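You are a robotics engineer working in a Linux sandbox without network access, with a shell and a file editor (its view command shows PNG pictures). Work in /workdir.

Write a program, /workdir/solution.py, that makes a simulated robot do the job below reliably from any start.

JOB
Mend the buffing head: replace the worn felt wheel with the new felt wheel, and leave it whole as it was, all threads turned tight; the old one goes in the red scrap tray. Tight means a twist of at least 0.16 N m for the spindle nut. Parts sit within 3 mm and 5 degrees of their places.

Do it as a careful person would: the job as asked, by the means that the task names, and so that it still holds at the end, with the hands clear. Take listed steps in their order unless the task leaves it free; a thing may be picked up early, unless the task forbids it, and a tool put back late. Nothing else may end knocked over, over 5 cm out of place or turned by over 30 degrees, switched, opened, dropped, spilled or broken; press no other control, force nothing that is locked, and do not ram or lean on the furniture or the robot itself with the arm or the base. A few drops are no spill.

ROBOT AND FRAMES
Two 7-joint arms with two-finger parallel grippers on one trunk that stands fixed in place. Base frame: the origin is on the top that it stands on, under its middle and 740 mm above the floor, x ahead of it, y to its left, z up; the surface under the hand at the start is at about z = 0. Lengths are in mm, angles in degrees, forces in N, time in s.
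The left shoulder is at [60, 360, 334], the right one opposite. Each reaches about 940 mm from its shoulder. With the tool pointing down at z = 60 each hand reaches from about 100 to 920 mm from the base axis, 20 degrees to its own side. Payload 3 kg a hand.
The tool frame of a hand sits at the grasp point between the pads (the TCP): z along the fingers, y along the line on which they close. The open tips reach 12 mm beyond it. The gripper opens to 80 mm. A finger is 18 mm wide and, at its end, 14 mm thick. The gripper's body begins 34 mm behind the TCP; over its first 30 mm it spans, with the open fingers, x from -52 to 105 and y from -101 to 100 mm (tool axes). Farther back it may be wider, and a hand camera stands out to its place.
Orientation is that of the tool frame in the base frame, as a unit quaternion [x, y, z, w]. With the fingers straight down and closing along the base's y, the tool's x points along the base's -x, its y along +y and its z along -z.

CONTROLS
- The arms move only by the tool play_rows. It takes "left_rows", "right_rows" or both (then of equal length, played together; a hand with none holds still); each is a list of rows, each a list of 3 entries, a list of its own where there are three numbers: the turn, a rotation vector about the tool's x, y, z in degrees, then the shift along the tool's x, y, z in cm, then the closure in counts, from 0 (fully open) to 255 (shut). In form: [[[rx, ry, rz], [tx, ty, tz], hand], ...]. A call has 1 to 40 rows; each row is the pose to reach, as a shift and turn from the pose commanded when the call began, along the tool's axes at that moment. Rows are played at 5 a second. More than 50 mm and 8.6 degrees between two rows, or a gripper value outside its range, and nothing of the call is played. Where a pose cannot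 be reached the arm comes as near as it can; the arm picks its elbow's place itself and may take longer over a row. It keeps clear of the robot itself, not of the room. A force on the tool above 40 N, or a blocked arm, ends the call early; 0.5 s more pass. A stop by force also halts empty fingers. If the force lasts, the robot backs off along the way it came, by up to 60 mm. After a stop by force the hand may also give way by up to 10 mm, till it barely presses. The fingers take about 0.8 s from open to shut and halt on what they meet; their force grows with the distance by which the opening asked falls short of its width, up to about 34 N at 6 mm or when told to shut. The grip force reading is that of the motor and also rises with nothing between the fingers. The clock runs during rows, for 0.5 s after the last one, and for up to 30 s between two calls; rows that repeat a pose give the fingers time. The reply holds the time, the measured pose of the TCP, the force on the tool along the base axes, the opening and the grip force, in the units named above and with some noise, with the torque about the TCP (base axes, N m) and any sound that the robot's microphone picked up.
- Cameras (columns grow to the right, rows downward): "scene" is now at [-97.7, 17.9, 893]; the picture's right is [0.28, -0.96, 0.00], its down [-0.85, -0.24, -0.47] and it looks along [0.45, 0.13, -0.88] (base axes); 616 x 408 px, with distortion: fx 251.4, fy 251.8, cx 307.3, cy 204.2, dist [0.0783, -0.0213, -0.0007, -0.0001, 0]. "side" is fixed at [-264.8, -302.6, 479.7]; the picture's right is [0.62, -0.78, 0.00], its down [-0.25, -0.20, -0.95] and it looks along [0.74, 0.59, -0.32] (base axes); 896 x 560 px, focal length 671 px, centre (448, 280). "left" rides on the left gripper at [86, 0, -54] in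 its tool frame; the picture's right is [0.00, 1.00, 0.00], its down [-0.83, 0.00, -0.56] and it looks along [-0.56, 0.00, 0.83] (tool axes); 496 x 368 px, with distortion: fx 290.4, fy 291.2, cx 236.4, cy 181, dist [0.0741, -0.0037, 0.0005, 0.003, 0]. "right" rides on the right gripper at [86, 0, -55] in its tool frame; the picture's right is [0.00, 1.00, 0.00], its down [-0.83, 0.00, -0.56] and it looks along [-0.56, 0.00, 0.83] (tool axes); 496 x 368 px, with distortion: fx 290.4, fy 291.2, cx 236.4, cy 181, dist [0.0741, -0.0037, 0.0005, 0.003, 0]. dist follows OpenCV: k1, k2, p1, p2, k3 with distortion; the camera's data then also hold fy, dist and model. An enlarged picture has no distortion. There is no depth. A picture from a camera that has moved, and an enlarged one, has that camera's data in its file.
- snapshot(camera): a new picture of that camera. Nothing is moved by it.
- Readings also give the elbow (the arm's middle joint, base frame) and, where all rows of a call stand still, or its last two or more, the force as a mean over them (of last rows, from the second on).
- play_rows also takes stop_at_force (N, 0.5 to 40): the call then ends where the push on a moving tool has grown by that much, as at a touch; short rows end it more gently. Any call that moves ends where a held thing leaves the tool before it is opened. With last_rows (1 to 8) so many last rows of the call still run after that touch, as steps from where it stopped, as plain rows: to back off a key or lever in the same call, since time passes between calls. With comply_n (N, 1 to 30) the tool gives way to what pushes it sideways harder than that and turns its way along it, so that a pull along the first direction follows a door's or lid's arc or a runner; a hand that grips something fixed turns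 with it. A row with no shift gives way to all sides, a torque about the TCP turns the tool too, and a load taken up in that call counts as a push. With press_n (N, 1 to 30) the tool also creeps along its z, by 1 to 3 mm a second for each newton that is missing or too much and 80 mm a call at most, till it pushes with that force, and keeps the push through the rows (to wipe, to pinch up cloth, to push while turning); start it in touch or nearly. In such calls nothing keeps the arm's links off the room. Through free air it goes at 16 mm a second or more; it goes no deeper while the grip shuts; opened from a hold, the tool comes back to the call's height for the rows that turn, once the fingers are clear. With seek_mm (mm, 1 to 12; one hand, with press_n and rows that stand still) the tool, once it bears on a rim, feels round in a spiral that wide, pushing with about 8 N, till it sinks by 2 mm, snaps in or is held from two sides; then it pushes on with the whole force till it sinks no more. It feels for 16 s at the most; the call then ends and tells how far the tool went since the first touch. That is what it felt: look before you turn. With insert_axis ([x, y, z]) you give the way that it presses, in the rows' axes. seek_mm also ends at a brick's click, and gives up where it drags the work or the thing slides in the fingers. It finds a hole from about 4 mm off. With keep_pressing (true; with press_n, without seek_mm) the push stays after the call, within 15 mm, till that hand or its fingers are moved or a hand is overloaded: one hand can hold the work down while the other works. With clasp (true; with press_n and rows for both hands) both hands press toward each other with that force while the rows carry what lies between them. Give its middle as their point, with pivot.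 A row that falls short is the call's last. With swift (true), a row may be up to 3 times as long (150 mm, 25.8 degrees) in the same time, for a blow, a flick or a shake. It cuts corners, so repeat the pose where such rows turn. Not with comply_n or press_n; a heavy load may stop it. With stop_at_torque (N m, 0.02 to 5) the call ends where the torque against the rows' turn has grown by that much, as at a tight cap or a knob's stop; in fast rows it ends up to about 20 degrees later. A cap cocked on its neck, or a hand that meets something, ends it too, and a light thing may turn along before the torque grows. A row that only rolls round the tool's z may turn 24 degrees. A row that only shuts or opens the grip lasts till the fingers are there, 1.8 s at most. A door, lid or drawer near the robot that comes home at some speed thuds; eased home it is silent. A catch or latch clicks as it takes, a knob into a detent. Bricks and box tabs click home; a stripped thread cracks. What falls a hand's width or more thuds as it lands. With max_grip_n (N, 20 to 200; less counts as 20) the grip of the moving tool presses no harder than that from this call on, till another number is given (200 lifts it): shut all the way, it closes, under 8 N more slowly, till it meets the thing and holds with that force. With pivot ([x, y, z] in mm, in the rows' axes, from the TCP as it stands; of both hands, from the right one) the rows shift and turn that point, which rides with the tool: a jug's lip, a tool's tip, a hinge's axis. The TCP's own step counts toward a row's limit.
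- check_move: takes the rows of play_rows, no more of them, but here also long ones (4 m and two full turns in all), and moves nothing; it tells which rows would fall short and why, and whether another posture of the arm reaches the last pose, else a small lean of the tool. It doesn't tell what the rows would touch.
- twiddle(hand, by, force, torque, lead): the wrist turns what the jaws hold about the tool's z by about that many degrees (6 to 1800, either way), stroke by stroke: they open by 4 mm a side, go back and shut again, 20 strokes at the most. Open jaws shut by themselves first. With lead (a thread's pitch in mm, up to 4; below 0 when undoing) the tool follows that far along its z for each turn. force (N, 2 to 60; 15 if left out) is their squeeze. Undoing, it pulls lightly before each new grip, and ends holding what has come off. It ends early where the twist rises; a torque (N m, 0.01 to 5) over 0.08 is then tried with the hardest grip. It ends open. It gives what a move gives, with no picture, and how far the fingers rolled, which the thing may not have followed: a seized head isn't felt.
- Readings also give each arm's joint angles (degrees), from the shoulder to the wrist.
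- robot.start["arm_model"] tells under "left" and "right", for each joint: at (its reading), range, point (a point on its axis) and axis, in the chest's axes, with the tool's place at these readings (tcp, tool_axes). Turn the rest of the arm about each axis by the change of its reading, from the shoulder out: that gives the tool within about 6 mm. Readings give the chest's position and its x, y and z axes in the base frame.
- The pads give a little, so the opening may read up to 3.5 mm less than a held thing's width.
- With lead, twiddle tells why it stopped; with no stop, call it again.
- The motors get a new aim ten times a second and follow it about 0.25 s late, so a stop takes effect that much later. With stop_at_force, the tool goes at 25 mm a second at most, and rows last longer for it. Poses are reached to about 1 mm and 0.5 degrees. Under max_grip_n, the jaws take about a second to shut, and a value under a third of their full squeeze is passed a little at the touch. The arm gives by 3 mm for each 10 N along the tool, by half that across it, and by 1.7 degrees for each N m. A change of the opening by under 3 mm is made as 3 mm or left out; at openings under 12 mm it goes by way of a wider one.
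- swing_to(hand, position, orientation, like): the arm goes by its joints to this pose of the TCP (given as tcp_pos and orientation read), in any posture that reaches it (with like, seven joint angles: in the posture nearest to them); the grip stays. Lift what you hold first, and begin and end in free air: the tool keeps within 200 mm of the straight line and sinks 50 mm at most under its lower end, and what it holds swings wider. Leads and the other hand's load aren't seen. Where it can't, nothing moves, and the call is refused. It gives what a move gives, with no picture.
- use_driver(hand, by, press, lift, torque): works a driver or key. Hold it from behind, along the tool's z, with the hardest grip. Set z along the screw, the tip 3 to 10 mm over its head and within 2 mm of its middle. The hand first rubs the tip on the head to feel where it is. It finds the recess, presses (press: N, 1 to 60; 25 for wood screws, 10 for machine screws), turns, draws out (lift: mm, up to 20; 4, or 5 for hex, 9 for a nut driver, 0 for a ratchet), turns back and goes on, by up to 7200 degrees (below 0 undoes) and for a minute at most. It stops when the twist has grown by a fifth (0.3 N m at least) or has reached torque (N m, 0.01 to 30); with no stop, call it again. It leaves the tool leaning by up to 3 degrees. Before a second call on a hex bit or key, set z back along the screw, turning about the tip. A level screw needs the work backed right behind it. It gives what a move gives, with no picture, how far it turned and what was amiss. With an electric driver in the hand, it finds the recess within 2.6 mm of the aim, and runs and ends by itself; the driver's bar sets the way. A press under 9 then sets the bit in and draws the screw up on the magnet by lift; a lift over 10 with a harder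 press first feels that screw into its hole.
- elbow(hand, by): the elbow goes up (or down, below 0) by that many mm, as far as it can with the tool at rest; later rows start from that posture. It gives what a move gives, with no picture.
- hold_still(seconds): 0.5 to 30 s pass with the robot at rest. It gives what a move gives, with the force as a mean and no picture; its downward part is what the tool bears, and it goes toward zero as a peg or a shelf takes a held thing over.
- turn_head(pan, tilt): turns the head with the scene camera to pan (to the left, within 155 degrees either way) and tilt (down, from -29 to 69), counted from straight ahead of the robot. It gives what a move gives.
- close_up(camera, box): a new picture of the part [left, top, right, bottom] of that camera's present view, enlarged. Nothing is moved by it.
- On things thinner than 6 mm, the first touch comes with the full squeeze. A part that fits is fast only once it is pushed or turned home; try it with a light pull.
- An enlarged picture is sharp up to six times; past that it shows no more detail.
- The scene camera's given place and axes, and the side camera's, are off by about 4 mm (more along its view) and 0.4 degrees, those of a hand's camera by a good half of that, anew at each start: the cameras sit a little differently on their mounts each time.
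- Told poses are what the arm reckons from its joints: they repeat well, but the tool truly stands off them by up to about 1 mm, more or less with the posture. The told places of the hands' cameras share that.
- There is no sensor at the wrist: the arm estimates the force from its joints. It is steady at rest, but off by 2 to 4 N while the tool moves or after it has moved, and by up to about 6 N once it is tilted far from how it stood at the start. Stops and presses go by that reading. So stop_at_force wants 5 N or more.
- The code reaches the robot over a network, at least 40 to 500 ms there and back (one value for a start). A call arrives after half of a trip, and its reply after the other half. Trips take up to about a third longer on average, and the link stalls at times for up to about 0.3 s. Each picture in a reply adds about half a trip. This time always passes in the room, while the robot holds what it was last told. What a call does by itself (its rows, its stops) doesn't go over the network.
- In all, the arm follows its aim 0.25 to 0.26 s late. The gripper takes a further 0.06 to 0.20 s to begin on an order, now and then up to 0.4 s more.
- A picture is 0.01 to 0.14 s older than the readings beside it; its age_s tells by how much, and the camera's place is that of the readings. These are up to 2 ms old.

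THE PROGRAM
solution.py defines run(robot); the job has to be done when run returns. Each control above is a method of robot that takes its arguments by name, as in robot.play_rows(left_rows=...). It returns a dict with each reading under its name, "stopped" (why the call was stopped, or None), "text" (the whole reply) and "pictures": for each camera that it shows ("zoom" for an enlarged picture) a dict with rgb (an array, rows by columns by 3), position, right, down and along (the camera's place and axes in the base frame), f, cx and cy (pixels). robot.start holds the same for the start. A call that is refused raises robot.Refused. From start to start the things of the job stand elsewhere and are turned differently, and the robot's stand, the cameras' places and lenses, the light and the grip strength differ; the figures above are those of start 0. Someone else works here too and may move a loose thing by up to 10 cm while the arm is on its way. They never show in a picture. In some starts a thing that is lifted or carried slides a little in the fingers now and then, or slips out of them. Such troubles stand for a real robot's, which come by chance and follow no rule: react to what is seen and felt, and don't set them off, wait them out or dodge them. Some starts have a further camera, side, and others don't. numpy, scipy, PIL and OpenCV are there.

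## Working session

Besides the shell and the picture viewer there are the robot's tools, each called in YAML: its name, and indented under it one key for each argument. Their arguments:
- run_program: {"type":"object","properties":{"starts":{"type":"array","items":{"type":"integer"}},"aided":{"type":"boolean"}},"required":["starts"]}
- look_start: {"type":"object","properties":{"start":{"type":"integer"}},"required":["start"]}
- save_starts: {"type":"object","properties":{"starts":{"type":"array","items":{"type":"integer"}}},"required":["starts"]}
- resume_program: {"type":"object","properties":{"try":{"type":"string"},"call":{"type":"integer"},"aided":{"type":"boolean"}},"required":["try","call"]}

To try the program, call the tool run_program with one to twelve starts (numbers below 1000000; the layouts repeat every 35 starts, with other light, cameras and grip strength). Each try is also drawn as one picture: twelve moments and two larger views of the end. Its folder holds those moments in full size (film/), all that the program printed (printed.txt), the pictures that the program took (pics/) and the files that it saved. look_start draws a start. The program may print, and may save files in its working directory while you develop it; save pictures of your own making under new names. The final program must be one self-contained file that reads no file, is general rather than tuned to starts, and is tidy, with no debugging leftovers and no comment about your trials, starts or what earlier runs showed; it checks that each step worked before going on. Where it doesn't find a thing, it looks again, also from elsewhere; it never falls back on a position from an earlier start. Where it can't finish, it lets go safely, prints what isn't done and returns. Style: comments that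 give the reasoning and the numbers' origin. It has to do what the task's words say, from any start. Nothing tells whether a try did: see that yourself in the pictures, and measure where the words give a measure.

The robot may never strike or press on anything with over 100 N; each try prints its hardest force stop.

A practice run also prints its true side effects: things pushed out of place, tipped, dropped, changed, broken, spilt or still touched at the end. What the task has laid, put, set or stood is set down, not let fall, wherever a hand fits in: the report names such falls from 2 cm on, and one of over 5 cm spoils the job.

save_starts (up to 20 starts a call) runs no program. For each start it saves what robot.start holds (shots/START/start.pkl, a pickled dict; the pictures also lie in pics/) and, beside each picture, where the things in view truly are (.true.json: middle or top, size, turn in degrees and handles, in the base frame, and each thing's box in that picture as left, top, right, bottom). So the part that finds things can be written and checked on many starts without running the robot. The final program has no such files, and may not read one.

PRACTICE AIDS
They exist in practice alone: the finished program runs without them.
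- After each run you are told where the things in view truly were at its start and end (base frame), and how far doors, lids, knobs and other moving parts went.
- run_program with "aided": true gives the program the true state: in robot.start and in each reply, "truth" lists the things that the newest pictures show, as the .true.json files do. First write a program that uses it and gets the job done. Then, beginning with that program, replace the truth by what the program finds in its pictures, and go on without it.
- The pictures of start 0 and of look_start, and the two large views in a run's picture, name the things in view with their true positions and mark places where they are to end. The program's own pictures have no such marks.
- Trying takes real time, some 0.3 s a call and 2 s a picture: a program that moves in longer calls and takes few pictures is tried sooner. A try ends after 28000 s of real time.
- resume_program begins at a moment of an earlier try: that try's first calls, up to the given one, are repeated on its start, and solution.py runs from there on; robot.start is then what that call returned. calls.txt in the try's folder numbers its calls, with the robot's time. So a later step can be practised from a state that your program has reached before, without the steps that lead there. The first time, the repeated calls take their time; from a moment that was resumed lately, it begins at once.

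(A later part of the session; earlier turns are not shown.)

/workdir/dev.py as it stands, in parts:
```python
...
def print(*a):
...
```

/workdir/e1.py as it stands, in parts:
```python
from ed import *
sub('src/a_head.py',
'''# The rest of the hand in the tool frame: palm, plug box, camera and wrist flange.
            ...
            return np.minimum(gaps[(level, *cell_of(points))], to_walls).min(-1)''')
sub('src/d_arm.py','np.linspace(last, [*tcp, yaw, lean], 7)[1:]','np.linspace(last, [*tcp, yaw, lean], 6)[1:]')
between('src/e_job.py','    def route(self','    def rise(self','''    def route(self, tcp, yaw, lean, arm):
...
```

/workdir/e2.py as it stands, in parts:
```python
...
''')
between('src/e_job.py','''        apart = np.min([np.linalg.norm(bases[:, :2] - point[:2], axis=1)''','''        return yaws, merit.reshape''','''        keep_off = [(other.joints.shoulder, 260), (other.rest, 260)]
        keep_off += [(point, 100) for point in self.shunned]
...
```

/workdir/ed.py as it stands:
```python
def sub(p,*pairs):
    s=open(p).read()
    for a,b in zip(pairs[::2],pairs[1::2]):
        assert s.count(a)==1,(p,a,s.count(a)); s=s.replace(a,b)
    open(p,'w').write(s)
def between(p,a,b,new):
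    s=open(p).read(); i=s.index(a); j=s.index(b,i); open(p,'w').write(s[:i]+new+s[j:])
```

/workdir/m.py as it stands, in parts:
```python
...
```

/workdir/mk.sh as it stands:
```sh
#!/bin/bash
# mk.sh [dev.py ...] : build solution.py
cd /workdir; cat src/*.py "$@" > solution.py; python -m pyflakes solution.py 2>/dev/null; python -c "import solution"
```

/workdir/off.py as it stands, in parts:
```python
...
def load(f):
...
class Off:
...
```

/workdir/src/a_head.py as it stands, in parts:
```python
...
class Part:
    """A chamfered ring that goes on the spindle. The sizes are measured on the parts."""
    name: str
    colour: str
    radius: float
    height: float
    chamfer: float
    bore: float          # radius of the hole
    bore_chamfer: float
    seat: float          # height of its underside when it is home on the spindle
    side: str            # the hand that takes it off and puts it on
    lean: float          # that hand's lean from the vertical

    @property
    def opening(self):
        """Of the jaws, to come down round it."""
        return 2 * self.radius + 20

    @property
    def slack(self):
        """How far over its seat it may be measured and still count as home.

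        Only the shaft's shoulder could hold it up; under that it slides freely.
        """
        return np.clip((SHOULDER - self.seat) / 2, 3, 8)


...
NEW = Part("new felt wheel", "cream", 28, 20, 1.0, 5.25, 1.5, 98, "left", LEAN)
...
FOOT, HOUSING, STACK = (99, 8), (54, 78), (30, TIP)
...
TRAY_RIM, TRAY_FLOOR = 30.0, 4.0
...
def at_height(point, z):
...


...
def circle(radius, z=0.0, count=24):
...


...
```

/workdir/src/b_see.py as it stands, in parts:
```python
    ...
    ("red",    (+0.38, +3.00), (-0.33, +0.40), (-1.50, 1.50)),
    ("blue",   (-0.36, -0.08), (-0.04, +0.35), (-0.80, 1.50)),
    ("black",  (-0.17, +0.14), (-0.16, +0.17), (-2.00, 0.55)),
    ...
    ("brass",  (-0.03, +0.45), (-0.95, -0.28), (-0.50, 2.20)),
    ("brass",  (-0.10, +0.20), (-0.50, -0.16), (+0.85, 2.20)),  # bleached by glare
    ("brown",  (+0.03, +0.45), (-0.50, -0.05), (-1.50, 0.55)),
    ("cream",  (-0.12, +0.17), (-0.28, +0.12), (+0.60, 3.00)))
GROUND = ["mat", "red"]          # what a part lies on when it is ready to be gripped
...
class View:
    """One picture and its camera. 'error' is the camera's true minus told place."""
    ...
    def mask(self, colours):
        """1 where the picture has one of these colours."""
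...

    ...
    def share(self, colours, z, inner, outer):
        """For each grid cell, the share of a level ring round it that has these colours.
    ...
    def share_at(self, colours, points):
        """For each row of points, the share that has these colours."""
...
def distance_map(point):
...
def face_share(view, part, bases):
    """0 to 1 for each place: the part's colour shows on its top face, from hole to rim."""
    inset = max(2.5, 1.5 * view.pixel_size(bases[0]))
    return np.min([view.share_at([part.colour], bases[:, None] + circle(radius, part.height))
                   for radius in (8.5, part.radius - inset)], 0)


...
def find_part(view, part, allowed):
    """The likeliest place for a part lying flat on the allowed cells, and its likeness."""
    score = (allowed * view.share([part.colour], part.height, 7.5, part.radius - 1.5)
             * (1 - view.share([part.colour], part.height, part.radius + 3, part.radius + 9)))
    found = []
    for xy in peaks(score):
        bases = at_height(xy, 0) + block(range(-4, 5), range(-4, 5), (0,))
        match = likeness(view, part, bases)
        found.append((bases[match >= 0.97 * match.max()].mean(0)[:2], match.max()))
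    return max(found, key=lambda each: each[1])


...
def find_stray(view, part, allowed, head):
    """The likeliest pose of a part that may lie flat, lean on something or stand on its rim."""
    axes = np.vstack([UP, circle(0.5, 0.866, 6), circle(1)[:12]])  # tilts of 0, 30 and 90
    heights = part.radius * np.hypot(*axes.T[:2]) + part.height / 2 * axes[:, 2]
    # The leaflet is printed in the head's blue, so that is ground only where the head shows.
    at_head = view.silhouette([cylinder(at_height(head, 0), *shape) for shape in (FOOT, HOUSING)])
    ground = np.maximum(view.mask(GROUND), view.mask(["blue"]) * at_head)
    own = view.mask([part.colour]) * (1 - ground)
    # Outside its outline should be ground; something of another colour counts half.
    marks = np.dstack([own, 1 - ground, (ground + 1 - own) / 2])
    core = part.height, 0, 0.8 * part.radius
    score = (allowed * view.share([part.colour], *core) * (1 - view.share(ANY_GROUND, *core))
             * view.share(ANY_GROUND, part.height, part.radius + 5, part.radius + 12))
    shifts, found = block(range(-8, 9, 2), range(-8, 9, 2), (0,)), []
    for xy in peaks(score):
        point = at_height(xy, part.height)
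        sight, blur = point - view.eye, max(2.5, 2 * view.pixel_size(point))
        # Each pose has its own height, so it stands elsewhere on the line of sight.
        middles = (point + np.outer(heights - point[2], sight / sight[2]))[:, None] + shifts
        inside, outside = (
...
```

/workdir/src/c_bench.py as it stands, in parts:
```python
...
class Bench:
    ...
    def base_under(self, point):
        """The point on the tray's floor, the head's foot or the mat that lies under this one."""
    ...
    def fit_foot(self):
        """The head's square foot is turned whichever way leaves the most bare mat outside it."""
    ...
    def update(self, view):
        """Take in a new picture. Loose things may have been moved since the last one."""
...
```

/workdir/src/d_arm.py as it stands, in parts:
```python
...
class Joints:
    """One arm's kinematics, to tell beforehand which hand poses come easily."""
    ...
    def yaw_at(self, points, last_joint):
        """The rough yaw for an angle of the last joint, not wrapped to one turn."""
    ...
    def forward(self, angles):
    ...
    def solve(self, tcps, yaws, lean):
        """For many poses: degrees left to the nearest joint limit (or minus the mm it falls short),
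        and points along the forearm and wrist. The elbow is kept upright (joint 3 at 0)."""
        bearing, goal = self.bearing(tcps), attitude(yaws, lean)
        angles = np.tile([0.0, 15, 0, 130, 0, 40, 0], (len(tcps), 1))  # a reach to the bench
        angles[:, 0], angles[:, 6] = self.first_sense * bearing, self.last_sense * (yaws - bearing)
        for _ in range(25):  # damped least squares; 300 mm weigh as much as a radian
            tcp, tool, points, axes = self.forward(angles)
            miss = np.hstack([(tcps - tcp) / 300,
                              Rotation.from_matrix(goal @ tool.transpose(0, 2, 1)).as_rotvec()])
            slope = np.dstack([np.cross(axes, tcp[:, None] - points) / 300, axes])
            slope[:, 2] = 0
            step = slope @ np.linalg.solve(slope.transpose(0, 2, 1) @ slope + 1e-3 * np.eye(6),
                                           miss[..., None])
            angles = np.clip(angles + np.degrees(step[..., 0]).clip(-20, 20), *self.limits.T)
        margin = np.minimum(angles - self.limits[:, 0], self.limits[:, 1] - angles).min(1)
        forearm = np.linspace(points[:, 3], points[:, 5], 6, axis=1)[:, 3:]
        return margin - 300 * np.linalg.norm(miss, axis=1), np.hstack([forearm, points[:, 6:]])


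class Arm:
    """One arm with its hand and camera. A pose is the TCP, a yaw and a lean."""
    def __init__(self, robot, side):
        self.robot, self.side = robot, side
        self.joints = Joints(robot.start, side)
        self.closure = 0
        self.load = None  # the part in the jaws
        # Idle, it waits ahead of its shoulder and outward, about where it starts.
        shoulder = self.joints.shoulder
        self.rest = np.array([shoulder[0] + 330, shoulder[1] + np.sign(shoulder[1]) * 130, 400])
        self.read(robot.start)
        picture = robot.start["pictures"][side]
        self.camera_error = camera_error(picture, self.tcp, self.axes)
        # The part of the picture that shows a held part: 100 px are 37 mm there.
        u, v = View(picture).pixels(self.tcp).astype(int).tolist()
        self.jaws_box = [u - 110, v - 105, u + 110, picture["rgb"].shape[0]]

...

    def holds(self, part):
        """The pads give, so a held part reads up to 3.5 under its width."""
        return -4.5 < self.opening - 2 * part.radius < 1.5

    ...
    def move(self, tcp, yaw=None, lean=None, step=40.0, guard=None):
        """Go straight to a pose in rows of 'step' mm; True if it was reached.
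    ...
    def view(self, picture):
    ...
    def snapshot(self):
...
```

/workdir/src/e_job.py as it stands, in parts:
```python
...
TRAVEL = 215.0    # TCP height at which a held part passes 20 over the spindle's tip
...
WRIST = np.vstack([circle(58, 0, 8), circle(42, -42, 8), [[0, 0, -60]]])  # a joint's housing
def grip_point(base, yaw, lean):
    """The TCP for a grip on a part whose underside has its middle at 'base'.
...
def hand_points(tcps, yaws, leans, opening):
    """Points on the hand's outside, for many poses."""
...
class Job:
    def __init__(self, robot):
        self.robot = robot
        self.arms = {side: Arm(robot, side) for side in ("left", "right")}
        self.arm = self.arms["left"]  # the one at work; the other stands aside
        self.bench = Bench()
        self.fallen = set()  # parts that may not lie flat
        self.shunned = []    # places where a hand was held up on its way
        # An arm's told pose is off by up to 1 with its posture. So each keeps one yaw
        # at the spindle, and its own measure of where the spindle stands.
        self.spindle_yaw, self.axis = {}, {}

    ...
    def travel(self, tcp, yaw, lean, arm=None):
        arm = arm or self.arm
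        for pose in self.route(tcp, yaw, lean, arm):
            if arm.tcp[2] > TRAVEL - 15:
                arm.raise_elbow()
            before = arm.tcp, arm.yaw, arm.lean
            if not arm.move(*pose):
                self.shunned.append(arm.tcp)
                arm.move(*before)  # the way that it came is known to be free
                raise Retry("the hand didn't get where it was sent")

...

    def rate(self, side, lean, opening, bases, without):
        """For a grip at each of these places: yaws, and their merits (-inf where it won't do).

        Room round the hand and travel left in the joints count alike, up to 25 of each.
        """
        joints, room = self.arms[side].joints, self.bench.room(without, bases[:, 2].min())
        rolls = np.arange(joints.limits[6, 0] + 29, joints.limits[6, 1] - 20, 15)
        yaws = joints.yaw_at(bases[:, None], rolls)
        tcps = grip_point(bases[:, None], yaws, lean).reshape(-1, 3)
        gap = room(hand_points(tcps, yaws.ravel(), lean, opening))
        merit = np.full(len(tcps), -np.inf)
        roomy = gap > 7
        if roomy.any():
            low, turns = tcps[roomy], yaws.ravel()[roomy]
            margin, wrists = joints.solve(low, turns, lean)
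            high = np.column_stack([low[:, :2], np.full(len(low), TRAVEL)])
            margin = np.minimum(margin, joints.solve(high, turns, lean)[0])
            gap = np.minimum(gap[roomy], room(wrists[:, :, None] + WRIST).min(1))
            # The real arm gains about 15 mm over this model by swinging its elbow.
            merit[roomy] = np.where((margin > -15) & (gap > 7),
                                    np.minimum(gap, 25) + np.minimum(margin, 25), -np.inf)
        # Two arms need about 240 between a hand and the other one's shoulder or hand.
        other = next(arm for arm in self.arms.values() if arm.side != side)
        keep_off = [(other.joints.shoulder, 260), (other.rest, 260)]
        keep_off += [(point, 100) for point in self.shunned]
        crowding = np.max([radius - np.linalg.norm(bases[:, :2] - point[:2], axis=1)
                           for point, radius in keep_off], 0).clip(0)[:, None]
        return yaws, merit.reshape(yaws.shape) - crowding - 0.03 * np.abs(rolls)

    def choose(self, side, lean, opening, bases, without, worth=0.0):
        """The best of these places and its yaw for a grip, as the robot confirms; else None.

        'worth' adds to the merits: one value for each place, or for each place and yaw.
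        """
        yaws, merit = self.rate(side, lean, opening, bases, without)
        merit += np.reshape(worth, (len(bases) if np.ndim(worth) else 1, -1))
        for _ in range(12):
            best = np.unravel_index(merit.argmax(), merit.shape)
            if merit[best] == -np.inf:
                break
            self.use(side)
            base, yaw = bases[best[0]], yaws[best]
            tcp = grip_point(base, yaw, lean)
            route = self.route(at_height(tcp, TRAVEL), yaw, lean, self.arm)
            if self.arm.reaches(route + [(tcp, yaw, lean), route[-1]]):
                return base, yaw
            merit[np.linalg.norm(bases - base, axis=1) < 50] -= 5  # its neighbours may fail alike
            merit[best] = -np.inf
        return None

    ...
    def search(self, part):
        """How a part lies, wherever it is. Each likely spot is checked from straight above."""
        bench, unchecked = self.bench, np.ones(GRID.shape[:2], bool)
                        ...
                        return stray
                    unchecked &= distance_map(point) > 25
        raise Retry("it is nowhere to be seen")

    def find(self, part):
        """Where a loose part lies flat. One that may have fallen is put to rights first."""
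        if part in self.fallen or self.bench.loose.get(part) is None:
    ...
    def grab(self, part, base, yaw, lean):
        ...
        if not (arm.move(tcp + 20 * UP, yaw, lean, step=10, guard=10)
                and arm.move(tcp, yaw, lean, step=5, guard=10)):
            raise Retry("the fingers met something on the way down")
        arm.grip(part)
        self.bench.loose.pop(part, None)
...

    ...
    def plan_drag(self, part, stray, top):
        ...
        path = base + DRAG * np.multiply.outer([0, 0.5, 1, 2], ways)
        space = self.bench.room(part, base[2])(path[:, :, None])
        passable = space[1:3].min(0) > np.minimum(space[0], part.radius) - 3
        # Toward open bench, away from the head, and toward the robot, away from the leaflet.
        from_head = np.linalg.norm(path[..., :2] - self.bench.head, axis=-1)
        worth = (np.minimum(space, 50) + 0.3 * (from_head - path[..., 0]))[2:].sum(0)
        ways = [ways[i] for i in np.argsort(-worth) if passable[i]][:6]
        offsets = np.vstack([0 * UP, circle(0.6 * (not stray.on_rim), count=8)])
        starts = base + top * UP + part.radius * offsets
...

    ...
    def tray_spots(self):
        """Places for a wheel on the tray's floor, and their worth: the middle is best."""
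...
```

```bash
cd /workdir && grep -A200 'FORCED DROP worn' runs/031_start70056/log.txt | grep -v 'choose.*None' | sed 's/look: tray \(\[\[[^]]*\], [0-9.]*\]\).*worn/look \1 worn/' | cut -c1-190 | head -50; ls runs/031_start70056/pics | grep png | tail -32 | tr '\n' ' '
```

```text
FORCED DROP worn felt wheel at [391.3, 333.7, 214.9] call 177
      #178 TEXT heard: thud
worn felt wheel: it has left the jaws; trying again
#178 t=516 free_hand ['worn']
   #180   l move [409.9, 383.4, 215.3] -> err [0.0, 0.0, 0.0] yaw -3.3 lean 31.7 F [1.7, 1.7, -2.4] w 75.9  
   #181 look [[338.8, 433.3], 99.46] worn': None}
#181 t=518 take_off ['worn']
   #182   l move [366.6, 258.9, 215.0] -> err [-0.1, -0.7, 0.8] yaw -33.5 lean 37.9 F [1.8, 1.2, -1.5] w 75.9  [5, -5, 18, 142, -6, 80, -9]
   #184 FIT worn dof1 from [365.0, 260.0, 157.8] -> [365.0, 260.0, 162.5] pitch 0.0 contrast 0.33 shows False | truth ([392.0, 344.0, 15.0], 11)
#184 t=523 search ['worn']
   #185 look [[338.8, 433.3], 99.46] worn': None}
   #185 STRAY worn 0.87 at [390.9, 343.4, 22.7] axis [0.3, 0.4, 0.9] free False | truth ([392.0, 344.0, 15.0], 11)
#185 t=523 look_from ['left', [429.9, 343.4]]
   #186   l move [429.9, 343.4, 330.0] -> err [0.8, 0.9, -0.2] yaw -0.1 lean 35.2 F [3.1, 2.0, -4.3] w 75.9  [-6, -8, 7, 126, 2, 97, 1]
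   #187 look [[338.2, 432.4], 98.75] worn': None}
   #188 STRAY worn 0.95 at [391.8, 344.3, 22.7] axis [0.3, 0.4, 0.9] free False | truth ([392.0, 344.0, 15.0], 11)
#188 t=528 regrip ['worn', [0.95, [391.8, 344.3, 22.7], [0.3, 0.4, 0.9], np.False_]]
#188 t=528 drag ['worn', [0.95, [391.8, 344.3, 22.7], [0.3, 0.4, 0.9], np.False_]]
#188 t=528 put_in_tray ['worn']
   #189 choose ['left', 28.0, 76] -> [[348.1, 433.9, 7.0], 14.39]
#189 t=528 fetch ['worn', 'left', 28.0]
#189 t=528 search ['worn']
   #190 look [[338.2, 432.4], 98.75] worn': [391.8, 344.3, 0.0]}
   #190 STRAY worn 0.76 at [391.1, 343.3, 22.7] axis [-0.5, 0.0, 0.9] free False | truth ([392.0, 344.0, 15.0], 11)
#190 t=528 look_from ['left', [430.8, 344.3]]
   #191   l move [430.8, 344.3, 330.0] -> err [-0.2, -0.4, -0.5] yaw -0.2 lean 35.2 F [3.1, 2.1, -4.2] w 75.9  [-5, -8, 7, 126, 2, 97, 1]
   #192 look [[338.4, 432.6], 98.75] worn': [391.8, 344.3, 0.0]}
   #193 STRAY worn 0.93 at [391.8, 344.3, 22.7] axis [-0.5, 0.0, 0.9] free False | truth ([392.0, 344.0, 15.0], 11)
#193 t=541 regrip ['worn', [0.93, [391.8, 344.3, 22.7], [-0.5, 0.0, 0.9], np.False_]]
#193 t=541 drag ['worn', [0.93, [391.8, 344.3, 22.7], [-0.5, 0.0, 0.9], np.False_]]
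#193 t=541 search ['worn']
   #194 look [[338.4, 432.4], 99.46] worn': [391.8, 344.3, 0.0]}
   #194 STRAY worn 0.75 at [390.8, 343.3, 22.7] axis [-0.5, 0.0, 0.9] free False | truth ([392.0, 344.0, 15.0], 11)
#194 t=541 look_from ['left', [430.8, 344.3]]
   #195   l move [430.8, 344.3, 330.0] -> err [-0.3, -0.5, 0.7] yaw 0.2 lean 34.7 F [1.8, 2.1, -4.2] w 75.9  [-6, -8, 7, 126, 2, 97, 1]
   #196 look [[338.8, 432.3], 99.21] worn': [391.8, 344.3, 0.0]}
   #197 STRAY worn 0.96 at [391.7, 344.3, 22.7] axis [-0.5, 0.0, 0.9] free False | truth ([392.0, 344.0, 15.0], 11)
#197 t=553 regrip ['worn', [0.96, [391.7, 344.3, 22.7], [-0.5, 0.0, 0.9], np.False_]]
#197 t=553 drag ['worn', [0.96, [391.7, 344.3, 22.7], [-0.5, 0.0, 0.9], np.False_]]
#197 t=553 search ['worn']
   #198 look [[338.5, 432.2], 99.46] worn': [391.7, 344.3, 0.0]}
   #198 STRAY worn 0.83 at [391.5, 343.9, 22.7] axis [-0.2, 0.4, 0.9] free False | truth ([392.0, 344.0, 15.0], 11)
#198 t=553 look_from ['left', [430.7, 344.3]]
   #199   l move [430.7, 344.3, 330.0] -> err [-0.0, 0.6, -0.2] yaw 0.3 lean 35.2 F [1.5, 1.9, -2.5] w 75.9  [-6, -8, 7, 126, 2, 97, 1]
   #200 look [[338.3, 432.4], 99.46] worn': [391.7, 344.3, 0.0]}
   #201 STRAY worn 0.96 at [391.5, 344.4, 22.7] axis [0.5, 0.0, 0.9] free False | truth ([392.0, 344.0, 15.0], 11)
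#201 t=565 regrip ['worn', [0.96, [391.5, 344.4, 22.7], [0.5, 0.0, 0.9], np.False_]]
#201 t=565 drag ['worn', [0.96, [391.5, 344.4, 22.7], [0.5, 0.0, 0.9], np.False_]]
#201 t=565 search ['worn']
   #202 look [[338.3, 432.2], 99.46] worn': [391.5, 344.4, 0.0]}
217_left.png 218_zoom.png 219_left.png 222_left.png 223_zoom.png 224_left.png 226_left.png 227_zoom.png 228_left.png 230_left.png 231_zoom.png 233_left.png 235_left.png 236_zoom.png 237_left.png 239_left.png 240_zoom.png 241_left.png 244_left.png 245_zoom.png 246_left.png 248_left.png 249_zoom.png 250_left.png 252_left.png 253_zoom.png 254_left.png 257_left.png 258_zoom.png 259_left.png 261_left.png 262_zoom.png 
```

```bash
cd /workdir && grep -A42 '^#163 t=519 search' runs/031_start70079/log.txt | grep -v 'choose.*None' | sed 's/look: tray \(\[\[[^]]*\], [0-9.]*\]\).*worn/look \1 worn/' | cut -c1-190; python m.py v/a.png 3 600 runs/031_start70079/pics/{190_left,196_left,198_left,205_left}.png runs/031_start70056/pics/{217_left,218_zoom}.png
```

```text
#163 t=519 search ['worn']
   #164 look [[391.7, 450.8], 105.78] worn': [342.6, 325.5, 0.0]}
   #164 STRAY worn 1.00 at [343.6, 327.3, 10.0] axis [0.0, 0.0, 1.0] free True | truth ([343.0, 327.0, 10.0], 0)
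#164 t=519 look_from ['left', [381.6, 325.5]]
   #165   l move [381.6, 325.5, 330.0] -> err [0.0, 0.2, 0.2] yaw -0.1 lean 35.0 F [-1.8, 0.6, 0.1] w 80.0  [-23, -18, 26, 134, 7, 97, -2]
   #166 look [[393.0, 454.0], 105.78] worn': [342.4, 327.0, 0.0]}
   #167 STRAY worn 1.02 at [343.4, 328.5, 10.0] axis [0.0, 0.0, 1.0] free True | truth ([343.0, 327.0, 10.0], 0)
   #168 choose ['left', 28.0, 76] -> [[393.0, 454.0, 7.0], 15.77]
#168 t=524 fetch ['worn', 'left', 28.0]
   #169 choose ['left', 0, 76] -> [[343.4, 328.5, 0.0], -81.35]
#169 t=524 pick ['worn', [343.4, 328.5, 0.0], -81.35, 0]
   #171   l move [343.4, 328.5, 215.0] -> err [0.4, -0.3, 0.3] yaw -81.4 lean -0.3 F [-1.1, -1.3, -0.1] w 76.0  [1, -40, 6, 174, 6, 45, -79]
   #172 look [[393.0, 454.0], 105.78] worn': [344.7, 329.7, 0.0]}
   #173   l move [344.7, 329.7, 54.0] -> err [-1.1, -0.1, -1.2] yaw -81.4 lean 0.0 F [0.0, -0.3, 0.1] w 76.0  
   #174 FIT worn dof2 from [344.7, 329.7, 20.0] -> [343.9, 328.6, 20.0] pitch 0.0 contrast 0.69 shows True | truth ([343.0, 327.0, 10.0], 0)
#174 t=538 grab ['worn', [343.9, 328.6, 0.0], -81.35, 0]
   #175   l move [343.9, 328.6, 34.0] -> err [0.0, 0.2, 0.8] yaw -81.4 lean 0.0 F [1.1, 1.1, -1.1] w 76.0  
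      #176 STOP stopped in row 5 (left hand): the arm was blocked (forearm on something outside); the commanded pose is now the measured one
   #176   l move [343.9, 328.6, 14.0] -> err [-0.1, -0.5, 7.2] yaw -81.2 lean 0.1 F [-0.7, 0.6, 0.8] w 76.0 SHORT 
worn felt wheel: the fingers met something on the way down; trying again
#176 t=541 free_hand ['worn']
   #178   l move [343.8, 328.1, 215.0] -> err [-0.8, 0.0, 0.2] yaw -81.2 lean 0.1 F [-1.1, -0.7, -1.0] w 76.0  
   #179 look [[393.0, 454.0], 105.78] worn': [344.0, 330.1, 0.0]}
#179 t=545 put_in_tray ['worn']
#179 t=545 search ['worn']
   #180 look [[393.0, 454.0], 105.78] worn': [344.0, 330.1, 0.0]}
   #180 STRAY worn 0.96 at [345.0, 327.6, 10.0] axis [0.0, 0.0, 1.0] free True | truth ([343.0, 327.0, 10.0], 0)
#180 t=545 look_from ['left', [383.0, 330.1]]
      #181 TEXT left hand out of reach, approached as far as the arm can: row 1
   #182   l move [383.0, 330.1, 330.0] -> err [0.7, 0.6, 0.9] yaw 0.2 lean 35.0 F [-2.4, 0.6, 2.2] w 76.0  [-29, -18, 30, 134, 8, 97, -4]
   #183 look [[392.7, 453.9], 106.39] worn': [343.4, 328.0, 0.0]}
   #184 STRAY worn 1.02 at [343.3, 328.1, 10.0] axis [0.0, 0.0, 1.0] free True | truth ([343.0, 327.0, 10.0], 0)
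   #185 choose ['left', 28.0, 76] -> [[392.7, 453.9, 7.0], 15.76]
#185 t=555 fetch ['worn', 'left', 28.0]
   #186 choose ['left', 0, 76] -> [[343.3, 328.1, 0.0], -81.42]
#186 t=555 pick ['worn', [343.3, 328.1, 0.0], -81.42, 0]
   #188   l move [343.3, 328.1, 215.0] -> err [-1.2, 0.6, -0.9] yaw -81.5 lean 0.2 F [0.5, 0.0, 2.3] w 76.0  [-3, -40, 12, 174, 10, 46, -82]
   #189 look [[392.7, 453.9], 106.39] worn': [344.2, 330.3, 0.0]}
   #190   l move [344.2, 330.3, 54.0] -> err [0.4, -0.0, -0.8] yaw -81.4 lean 0.2 F [0.1, -0.9, 0.4] w 76.0  
   #191 FIT worn dof2 from [344.2, 330.3, 20.0] -> [344.0, 328.8, 20.0] pitch 0.0 contrast 0.72 shows True | truth ([343.0, 327.0, 10.0], 0)
#191 t=569 grab ['worn', [344.0, 328.8, 0.0], -81.42, 0]
```

View /workdir/v/a.png

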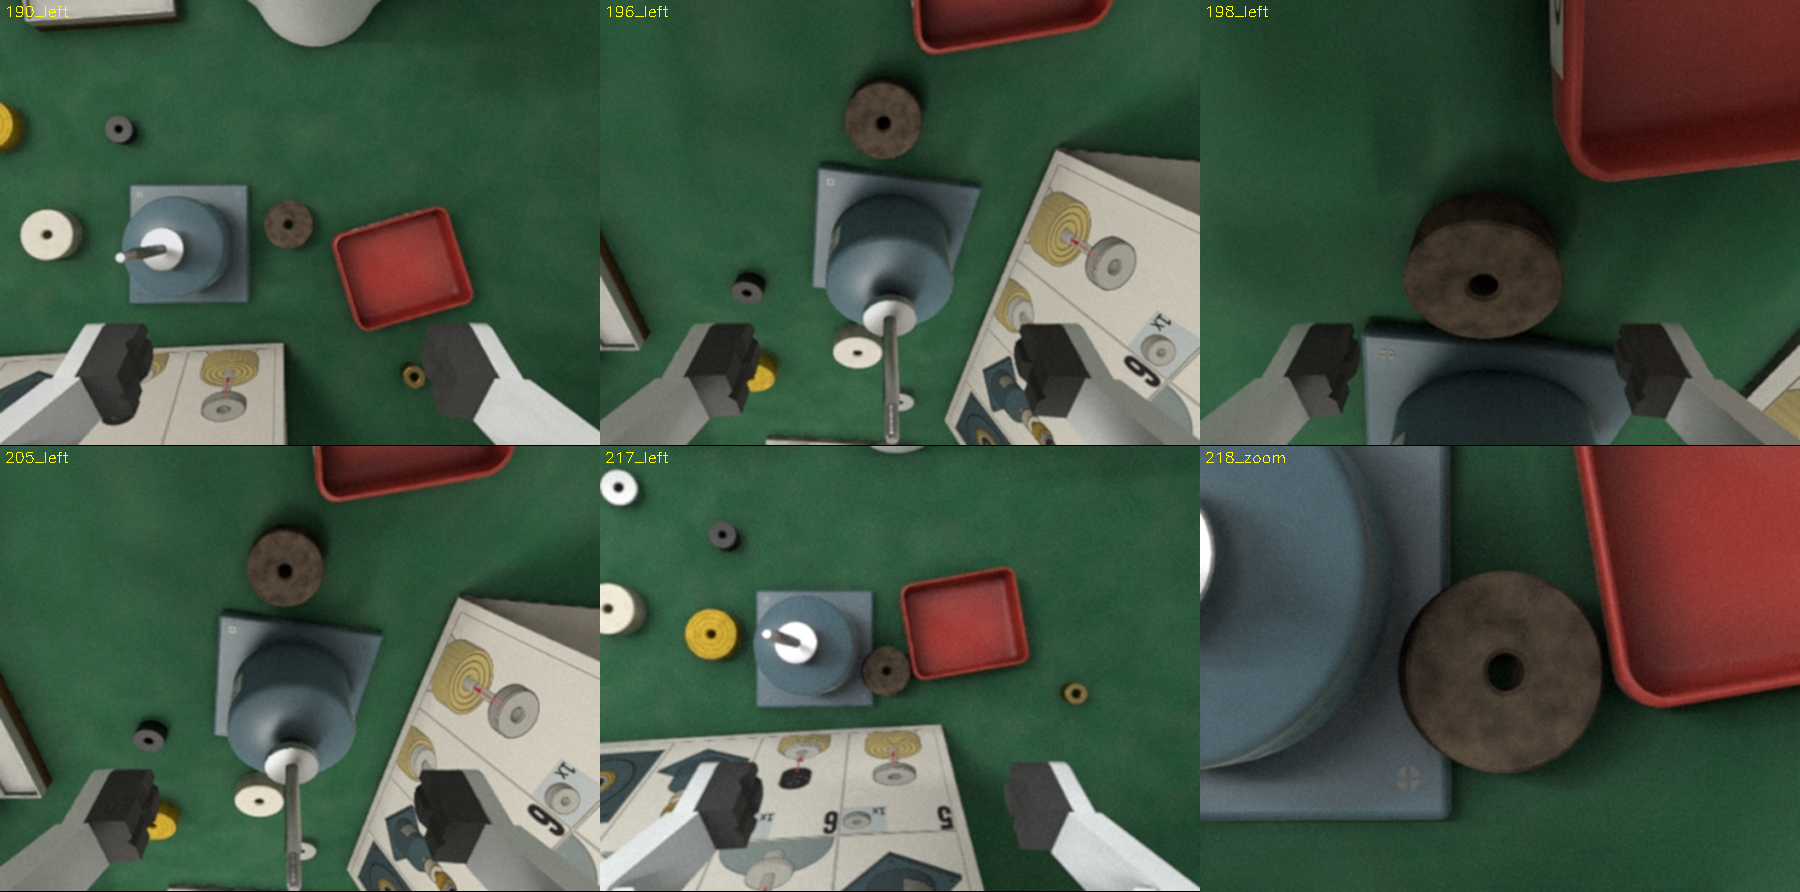

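```bash
cd /workdir && cat > solution.py <<'E'
def run(robot):
    s=robot.start
    print(s['left_tcp_pos'],s['left_joint angles'],s['left_elbow'],s['stopped'])
    robot.snapshot(camera='scene')
    try: robot.snapshot(camera='side')
    except Exception as e: print(e)
E
sed -n 174,177p runs/031_start70079/calls.txt
```

```text
174 537.9 s snapshot
175 539.6 s play_rows
176 541.4 s play_rows
177 542.5 s play_rows
```

resume_program:
  try: "031_start70079"
  call: 176
  aided: true

```text
start 70079: the program ran to its end; ended at 542 s after 2 calls; force stops 0; side effects: buff worn was dropped, not set down; picture: runs/032_start70079/film.png
truly, at the start (base frame, mm): new felt wheel middle [353.0, 55.0, 10.0], turned 128.0 degrees; spacer collar middle [365.0, 210.0, 126.0], turned -90.0 degrees; cotton mop middle [365.0, 210.0, 143.0], turned -90.0 degrees; clamping flange middle [365.0, 210.0, 157.0], turned -90.0 degrees; spindle nut middle [365.0, 210.0, 169.0], turned -90.0 degrees; worn felt wheel middle [365.0, 210.0, 108.0], turned -90.0 degrees; red scrap tray top [392.0, 453.0, 4.0], turned -74.0 degrees; buffing head leaflet middle [585.0, 113.0, 133.0], turned -88.0 degrees; red scrap tray middle [392.0, 453.0, 15.0], turned -74.0 degrees
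truly, at the end (base frame, mm): new felt wheel middle [353.0, 55.0, 10.0], turned 128.0 degrees; cotton mop middle [229.0, -11.0, 9.0], turned -87.0 degrees; clamping flange middle [422.0, -59.0, 5.0], turned -143.0 degrees; spindle nut middle [232.0, 132.0, 8.0], turned -176.0 degrees; worn felt wheel middle [343.0, 327.0, 10.0], turned -75.0 degrees; red scrap tray top [392.0, 453.0, 4.0], turned -74.0 degrees; red scrap tray middle [392.0, 453.0, 15.0], turned -74.0 degrees; buffing head leaflet middle [585.0, 113.0, 133.0], turned -88.0 degrees; display cradle middle [85.0, 115.0, 11.0], turned -85.0 degrees; sunglasses leaflet middle [629.0, -480.0, 133.0], turned -90.0 degrees; lens rest middle [355.0, -680.0, 12.0], turned -90.0 degrees; black sunglass front middle [355.0, -265.0, 24.0], turned -90.0 degrees; brown sunglass front middle [429.0, -265.0, 24.0], turned -90.0 degrees
[343.6, 328.3, 21.2] [-78.1, -50.2, 115.0, 162.6, 99.8, 44.7, -136.9] [78.0, 84.9, 509.1] stopped in row 5 (left hand): the arm was blocked (forearm on something outside); the commanded pose is now the measured one
```

```bash
cd /workdir && ./mk.sh; ls runs/032_start70079/pics | tail -8; python m.py v/a.png 2 800 $(ls runs/032_start70079/pics/*scene.png | tail -1) $(ls runs/032_start70079/pics/*side.png | tail -1)
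```

```text
202_scene.json
202_scene.png
203_side.json
203_side.png
```

View /workdir/v/a.png

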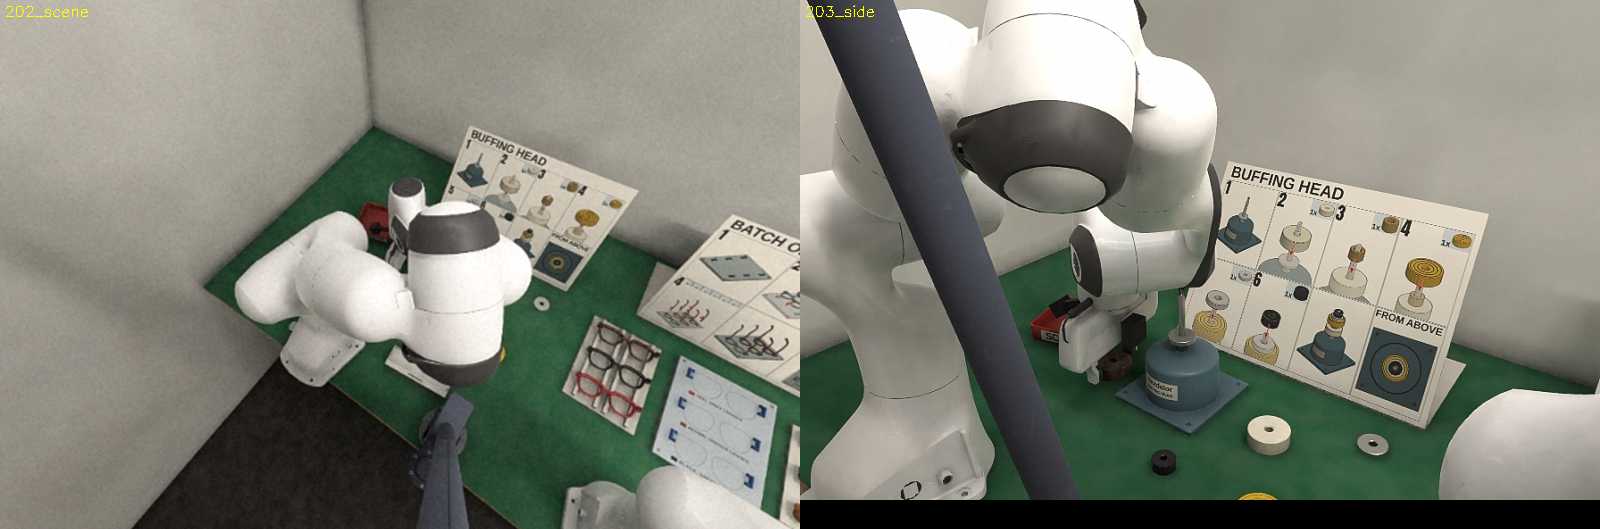

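```bash
cd /workdir && cat > t29.py <<'E'
from off import *
st=pickle.load(open('shots/9/start.pkl','rb'))
J=Joints(st,'left')
tcp,tool,pts,axes=J.forward(np.array([[-78.1, -50.2, 115.0, 162.6, 99.8, 44.7, -136.9]]))
w,a=pts[0,5],axes[0,5]; d=np.array([365,210,177.5])-w
print(tcp.round(),w.round(),a.round(2),'along',d@a,'radial',np.linalg.norm(d-(d@a)*a))
print(J.limits)
for z in (14,54,100,127,150,215): print(z,J.solve(np.array([[344,328,z*1.]]),np.array([-81.]),0)[0].round(1))
for side in('left','right'):
    J=Joints(st,side); print(side,J.at,J.axes[5].round(2),J.axes[3].round(2))
E
python t29.py
```

```text
[[344. 328.  21.]] [294. 255. 228.] [-0.83  0.56 -0.  ] along -84.12669423246707 radial 50.743901726345065
[[-164.  164.]
 [ -99.   99.]
 [-164.  164.]
 [   6.  174.]
 [-164.  164.]
 [ -33.  179.]
 [-209.  119.]]
14 [2.7]
54 [-3.6]
100 [-27.8]
127 [-31.7]
150 [-28.6]
215 [0.7]
left [-24.93 -29.56  -0.69 140.77  -0.37  68.79 -25.4 ] [-0.43  0.9   0.  ] [-0.43  0.9  -0.01]
right [39.7   5.32  5.06 99.11 -0.5  75.56 44.87] [-0.71  0.71 -0.  ] [-0.7   0.71  0.01]
```

```bash
cd /workdir && cp -r src old/src_ctx5_wall && cat > e3.py <<'E'
from ed import *
sub('src/d_arm.py',
'''        forearm = np.linspace(points[:, 3], points[:, 5], 6, axis=1)[:, 3:]
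        return margin - 300 * np.linalg.norm(miss, axis=1), np.hstack([forearm, points[:, 6:]])
''','''        forearm = np.linspace(points[:, 3], points[:, 5], 6, axis=1)[:, 3:]
        # The sixth joint's housing stands out by 130 to one side.
        side = points[:, 5:6] - np.array([[40], [75]]) * axes[:, 5:6]
        return margin - 300 * np.linalg.norm(miss, axis=1), np.hstack([forearm, side])
''')
E
python e3.py; cat > t30.py <<'E'
from t14 import *
def one(run):
    n=int(run.split('start')[1])
    st=pickle.load(open(f'shots/{n%35}/start.pkl','rb'))
    class R: start=st
    job=Job(R); b=job.bench; b.loose[NEW]=None
    b.head=np.array({17:[265.,260],21:[365.,260],30:[365.,260]}.get(n%35,[365.,210]))
    b.update(View(load(run+'/pics/000_scene.png')))
    fs=[f for f in sorted(glob.glob(run+'/pics/0[0-3][0-9]_*.png')) if 'side' not in f and 'zoom' not in f and '/000_' not in f]
    o=Off(run,n%35)
    for f in fs[:3]:
        name=os.path.basename(f)[:-4]; b.update(o.view(name,name[4:],80)[1])
    b.fit_foot(); r=[]
    def best(side,lean,op,bases,wo):
        y,m=job.rate(side,lean,op,bases,wo); i=np.unravel_index(m.argmax(),m.shape); t=grip_point(bases[i[0]],y[i],lean)
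        ms=[job.arms[side].joints.solve(at_height(t,z)[None],np.array([y[i]]),lean)[0][0] for z in (t[2],140,215)]
        return '%4.0f/%4.0f/%2d m %3.0f %3.0f %3.0f'%(y[i],m[i],(m>-np.inf).sum(),*ms)
    r.append(best('left',38,76,at_height(b.head,98)[None],STACK))
    r.append(best('left',38,76,b.loose[NEW][None],NEW))
    r.append(best('left',28,76,job.tray_spots()[0]+[0,0,3],None))
    return '%2d %s'%(n%35,' | '.join(r))
runs={}
for r in sorted(glob.glob('runs/02[178]_*')): runs[int(r.split('start')[1])%35]=r
print('\n'.join(Pool(2).map(one,[runs[k] for k in sorted(runs)])))
E
python t30.py
```

```text
 0  -26/  50/17 m  34  34  36 |  -54/  50/13 m  42  40  42 |   21/  21/ 4 m  13  11  14
 1  -26/  50/17 m  34  34  36 |  -59/  50/18 m  51  48  50 |  -12/  11/ 2 m   2 -14   3
 2  -26/  50/17 m  34  34  36 | -147/  47/ 4 m  44  37  37 |  -13/  25/ 2 m  16  13  16
 3  -26/  50/17 m  34  34  36 |  -95/  24/ 4 m  16  11  14 |   11/  34/ 4 m  24  22  24
 4  -26/  50/17 m  34  34  36 |  -85/  49/13 m  33  30  32 |  -34/  13/ 4 m   5   1   5
 5  -26/  50/17 m  34  34  36 | -133/  47/ 6 m  50  45  45 |   11/  30/ 4 m  20  18  21
 6  -26/  50/17 m  34  34  36 |  -60/  50/18 m  51  49  51 |  -32/  18/ 3 m  10   6   9
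 7  -26/  50/17 m  34  34  36 |  -59/  50/ 8 m  33  31  33 |  -25/  17/ 4 m   9   6   9
 8  -26/  50/17 m  34  34  36 |  -55/  50/17 m  60  60  62 |    2/  21/ 2 m  12   9  13
 9  -26/  50/17 m  34  34  36 |  -45/  50/10 m  52  50  52 |    1/  35/ 4 m  31  30  32
10  -26/  50/17 m  34  34  36 |  -73/  49/ 9 m  49  47  49 |  -21/  26/ 4 m  17  14  17
11  -26/  50/17 m  34  34  36 |  -49/  50/15 m  57  55  57 |   17/  35/ 4 m  28  26  29
12  -26/  50/17 m  34  34  36 |  -73/  49/ 8 m  48  45  47 |   23/  29/ 4 m  19  17  20
13  -26/  50/17 m  34  34  36 |  -57/  50/16 m  43  40  43 |    6/  35/ 4 m  27  25  28
14  -41/  50/17 m  33  34  36 |  -26/  49/14 m  52  49  51 |   11/  25/ 4 m  16  14  17
15  -26/  50/17 m  34  34  36 |  -79/  49/ 7 m  38  36  38 |   -9/  32/ 4 m  23  21  24
16  -26/  50/17 m  34  34  36 |  -93/  49/10 m  42  39  40 |   -7/  31/ 1 m  23  21  23
17  -26/  38/11 m  13  13  16 |  -63/  50/ 6 m  32  29  32 |  -68/  15/ 1 m   7   5   8
18  -26/  50/17 m  34  34  36 |  -54/  50/13 m  39  37  39 |   -4/  29/ 6 m  22  20  23
19  -26/  50/17 m  34  34  36 |  -50/  50/11 m  45  43  45 |   27/  36/ 4 m  26  24  27
20  -26/  50/17 m  34  34  36 |  -83/  49/10 m  33  31  33 |   12/  35/ 4 m  26  24  27
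21  -33/  50/15 m  30  30  32 |  -52/  50/17 m  52  50  52 |   -1/  30/ 4 m  21  19  22
22  -26/  50/17 m  34  34  36 |  -22/  24/ 1 m  12   8  11 |    2/  34/ 4 m  24  23  25
23  -26/  50/17 m  34  34  36 |  -50/  50/11 m  44  41  44 |    3/  20/ 2 m  13  10  14
24  -26/  50/17 m  34  34  36 |  -56/  50/16 m  41  39  41 |  -10/  19/ 4 m  10   7  11
25  -26/  50/17 m  34  34  36 |  -85/  50/17 m  56  54  56 |  -35/  20/ 1 m  14  10  13
26  -26/  50/17 m  34  34  36 | -103/  48/ 4 m  37  34  35 |    9/  34/ 4 m  26  24  26
27  -26/  50/17 m  34  34  36 |  -54/  50/17 m  55  53  55 |   29/  17/ 3 m   7   4   7
28  -26/  50/17 m  34  34  36 |  -55/  50/18 m  58  64  66 |  -29/  14/ 4 m   4   1   5
29  -26/  50/17 m  34  34  36 |  -51/  50/12 m  42  40  42 |    6/  24/ 4 m  14  12  15
30  -48/  49/15 m  28  28  30 |  -59/  50/ 8 m  26  24  26 |  -22/  20/ 4 m  14  11  13
31  -41/  49/17 m  33  33  36 |  -63/  50/ 8 m  35  33  35 |   -6/  20/ 3 m  11   8  12
32  -26/  50/17 m  34  34  36 |  -37/  49/ 7 m  30  27  29 |   17/  29/ 3 m  20  18  21
33  -26/  50/17 m  34  34  36 |  -48/  50/15 m  57  55  57 |  -25/  15/ 4 m   8   5   8
34  -26/  50/17 m  34  34  36 |  -47/  50/16 m  47  60  65 |  -12/  20/ 3 m  11   8  12
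```

```bash
cd /workdir && cat > e4.py <<'E'
from ed import *
J='src/e_job.py'
between(J,'    def rate(self','    def choose(self','''    def rate(self, side, lean, opening, bases, without):
        """For a grip at each of these places: yaws, and their merits (-inf where it won't do).

        Room round the hand and travel left in the joints count alike, up to 25 of each.
        """
        arm, room = self.arms[side], self.bench.room(without, bases[:, 2].min())
        rolls = np.arange(arm.joints.limits[6, 0] + 29, arm.joints.limits[6, 1] - 20, 15)
        yaws = arm.joints.yaw_at(bases[:, None], rolls)
        tcps, turns = grip_point(bases[:, None], yaws, lean).reshape(-1, 3), yaws.ravel()
        gap = room(hand_points(tcps, turns, lean, opening))
        merit = np.full(len(tcps), -np.inf)
        roomy = (gap > 7) & ~arm.shuns(tcps, turns, lean)
        if roomy.any():
            tcps, turns = tcps[roomy], turns[roomy]
            margin, wrists = arm.joints.solve(tcps, turns, lean)
            for z in (140, TRAVEL):  # at 140 the wrist passes the shoulder, and the arm folds most
                tcps[:, 2] = z
                margin = np.minimum(margin, arm.joints.solve(tcps, turns, lean)[0])
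            # The real arm makes up for 15 that are missing by swinging its elbow.
            # That shifts the wrist by six times as much.
            gap = np.minimum(gap[roomy],
                             room(wrists[:, :, None] + WRIST).min(1) + 6 * np.minimum(margin, 0))
            merit[roomy] = np.where((margin > -15) & (gap > 7),
                                    np.minimum(gap, 25) + np.minimum(margin, 25), -np.inf)
        # Two arms need about 240 between a hand and the other one's shoulder or hand.
        other = next(each for each in self.arms.values() if each is not arm)
        apart = np.min([np.linalg.norm(bases[:, :2] - point[:2], axis=1)
                        for point in (other.joints.shoulder, other.rest)], 0)
        crowding = np.maximum(260 - apart, 0)[:, None]
        return yaws, merit.reshape(yaws.shape) - crowding - 0.03 * np.abs(rolls)

''')
sub(J,'''        self.shunned = []    # places where a hand was held up on its way
''','',
'''                self.shunned.append(arm.tcp)
''','''                arm.shunned.append((tcp, yaw, lean))
''',
'''                and arm.move(tcp, yaw, lean, step=5, guard=10)):
            raise Retry''','''                and arm.move(tcp, yaw, lean, step=5, guard=10)):
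            arm.shunned.append((tcp, yaw, lean))
            raise Retry''',
# search
'''                    unchecked &= distance_map(point) > 25
''','''                    unchecked &= distance_map(point) > 25
            if guess.match > 0.85:  # it was plain enough from here
                bench.loose[part] = bench.base_under(guess.middle)
                return guess
''',
# drag
'''        space = self.bench.room(part, base[2])(path[:, :, None])
        passable = space[1:3].min(0) > np.minimum(space[0], part.radius) - 3
''','''        # Failing a free way, it may nudge the tray or another part: they are light and low.
        space, nudging = (self.bench.room(part, floor)(path[:, :, None])
                          for floor in (base[2], TRAY_RIM))
        free, passable = (each[1:3].min(0) > np.minimum(each[0], part.radius) - 3
                          for each in (space, nudging))
''',
'''        ways = [ways[i] for i in np.argsort(-worth) if passable[i]][:6]
''','''        ways = [ways[i] for i in np.lexsort([-worth, ~free]) if free[i] or passable[i]][:6]
''')
sub('src/d_arm.py','''        self.load = None  # the part in the jaws
''','''        self.load = None   # the part in the jaws
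        self.shunned = []  # poses that it was held up on the way to
''',
'''    def holds(self, part):''','''    def shuns(self, tcps, yaws, lean):
        """Which of these poses are much like one that has failed."""
        alike = [(np.linalg.norm((tcps - bad[0])[:, :2], axis=1) < 30) & (abs(yaws - bad[1]) < 40)
                 for bad in self.shunned if abs(lean - bad[2]) < 10]
        return np.any(alike, 0)

    def holds(self, part):''')
# glare
B='src/b_see.py'
sub(B,'''    ("blue",   (-0.36, -0.08), (-0.04, +0.35), (-0.80, 1.50)),''','''    ("blue",   (-0.36, -0.08), (-0.04, +0.35), (-0.80, 1.00)),''',
'''    ("brass",  (-0.10, +0.20), (-0.50, -0.16), (+0.85, 2.20)),  # bleached by glare
''','',
'''(-0.28, +0.12), (+0.60, 3.00)))''','''(-0.28, +0.12), (+0.60, 3.00)),
    ("glare",  (-0.25, +0.20), (-0.50, +0.25), (+0.85, 3.00)))''',
'''    return np.min([view.share_at([part.colour], bases[:, None] + circle(radius, part.height))
''','''    # On the spindle, a white face in the collar's place is that of the new wheel.
    colours = part.colours if bases[0, 2] < HOUSING[1] else [part.colour]
    return np.min([view.share_at(colours, bases[:, None] + circle(radius, part.height))
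''',
'''(allowed * view.share([part.colour], part.height, 7.5''','''(allowed * view.share(part.colours, part.height, 7.5''',
'''(1 - view.share([part.colour], part.height, part.radius + 3''','''(1 - view.share(part.colours, part.height, part.radius + 3''',
'''own = view.mask([part.colour])''','''own = view.mask(part.colours)''',
'''(allowed * view.share([part.colour], *core)''','''(allowed * view.share(part.colours, *core)''')
sub('src/a_head.py','''    @property
    def opening(self):''','''    @property
    def colours(self):
        """Bare metal can mirror the lamp, and then shows as mere glare."""
        return [self.colour] + ["glare"] * (self.colour in ("steel", "brass"))

    @property
    def opening(self):''')
E
python e4.py && ./mk.sh && awk 'length>100' solution.py; grep -n 'colour\b' src/*.py | grep part.colour; python t30.py | grep -E '^( 1| 3| 4|17|22|27|28) '
```

```text
src/b_see.py:142:    colours = part.colours if bases[0, 2] < HOUSING[1] else [part.colour]
 1  -26/  50/17 m  34  34  36 |  -59/  50/17 m  51  48  50 |    4/  -2/ 2 m   3  -9   3
 3  -26/  50/17 m  34  34  36 |  -95/  22/ 4 m  16  11  14 |   11/  32/ 4 m  24  22  24
 4  -26/  50/17 m  34  34  36 |  -85/  49/13 m  33  30  32 |  -34/   9/ 4 m   5   1   5
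17  -26/  38/11 m  13  13  16 |  -63/  50/ 6 m  32  29  32 |  -68/  12/ 1 m   7   5   8
22  -26/  50/17 m  34  34  36 |  -22/  21/ 1 m  12   8  11 |    2/  32/ 4 m  24  23  25
27  -26/  50/17 m  34  34  36 |  -54/  50/17 m  55  53  55 |   29/  13/ 3 m   7   4   7
28  -26/  50/17 m  34  34  36 |  -55/  50/18 m  58  64  66 |  -14/  11/ 4 m   4   2   5
```

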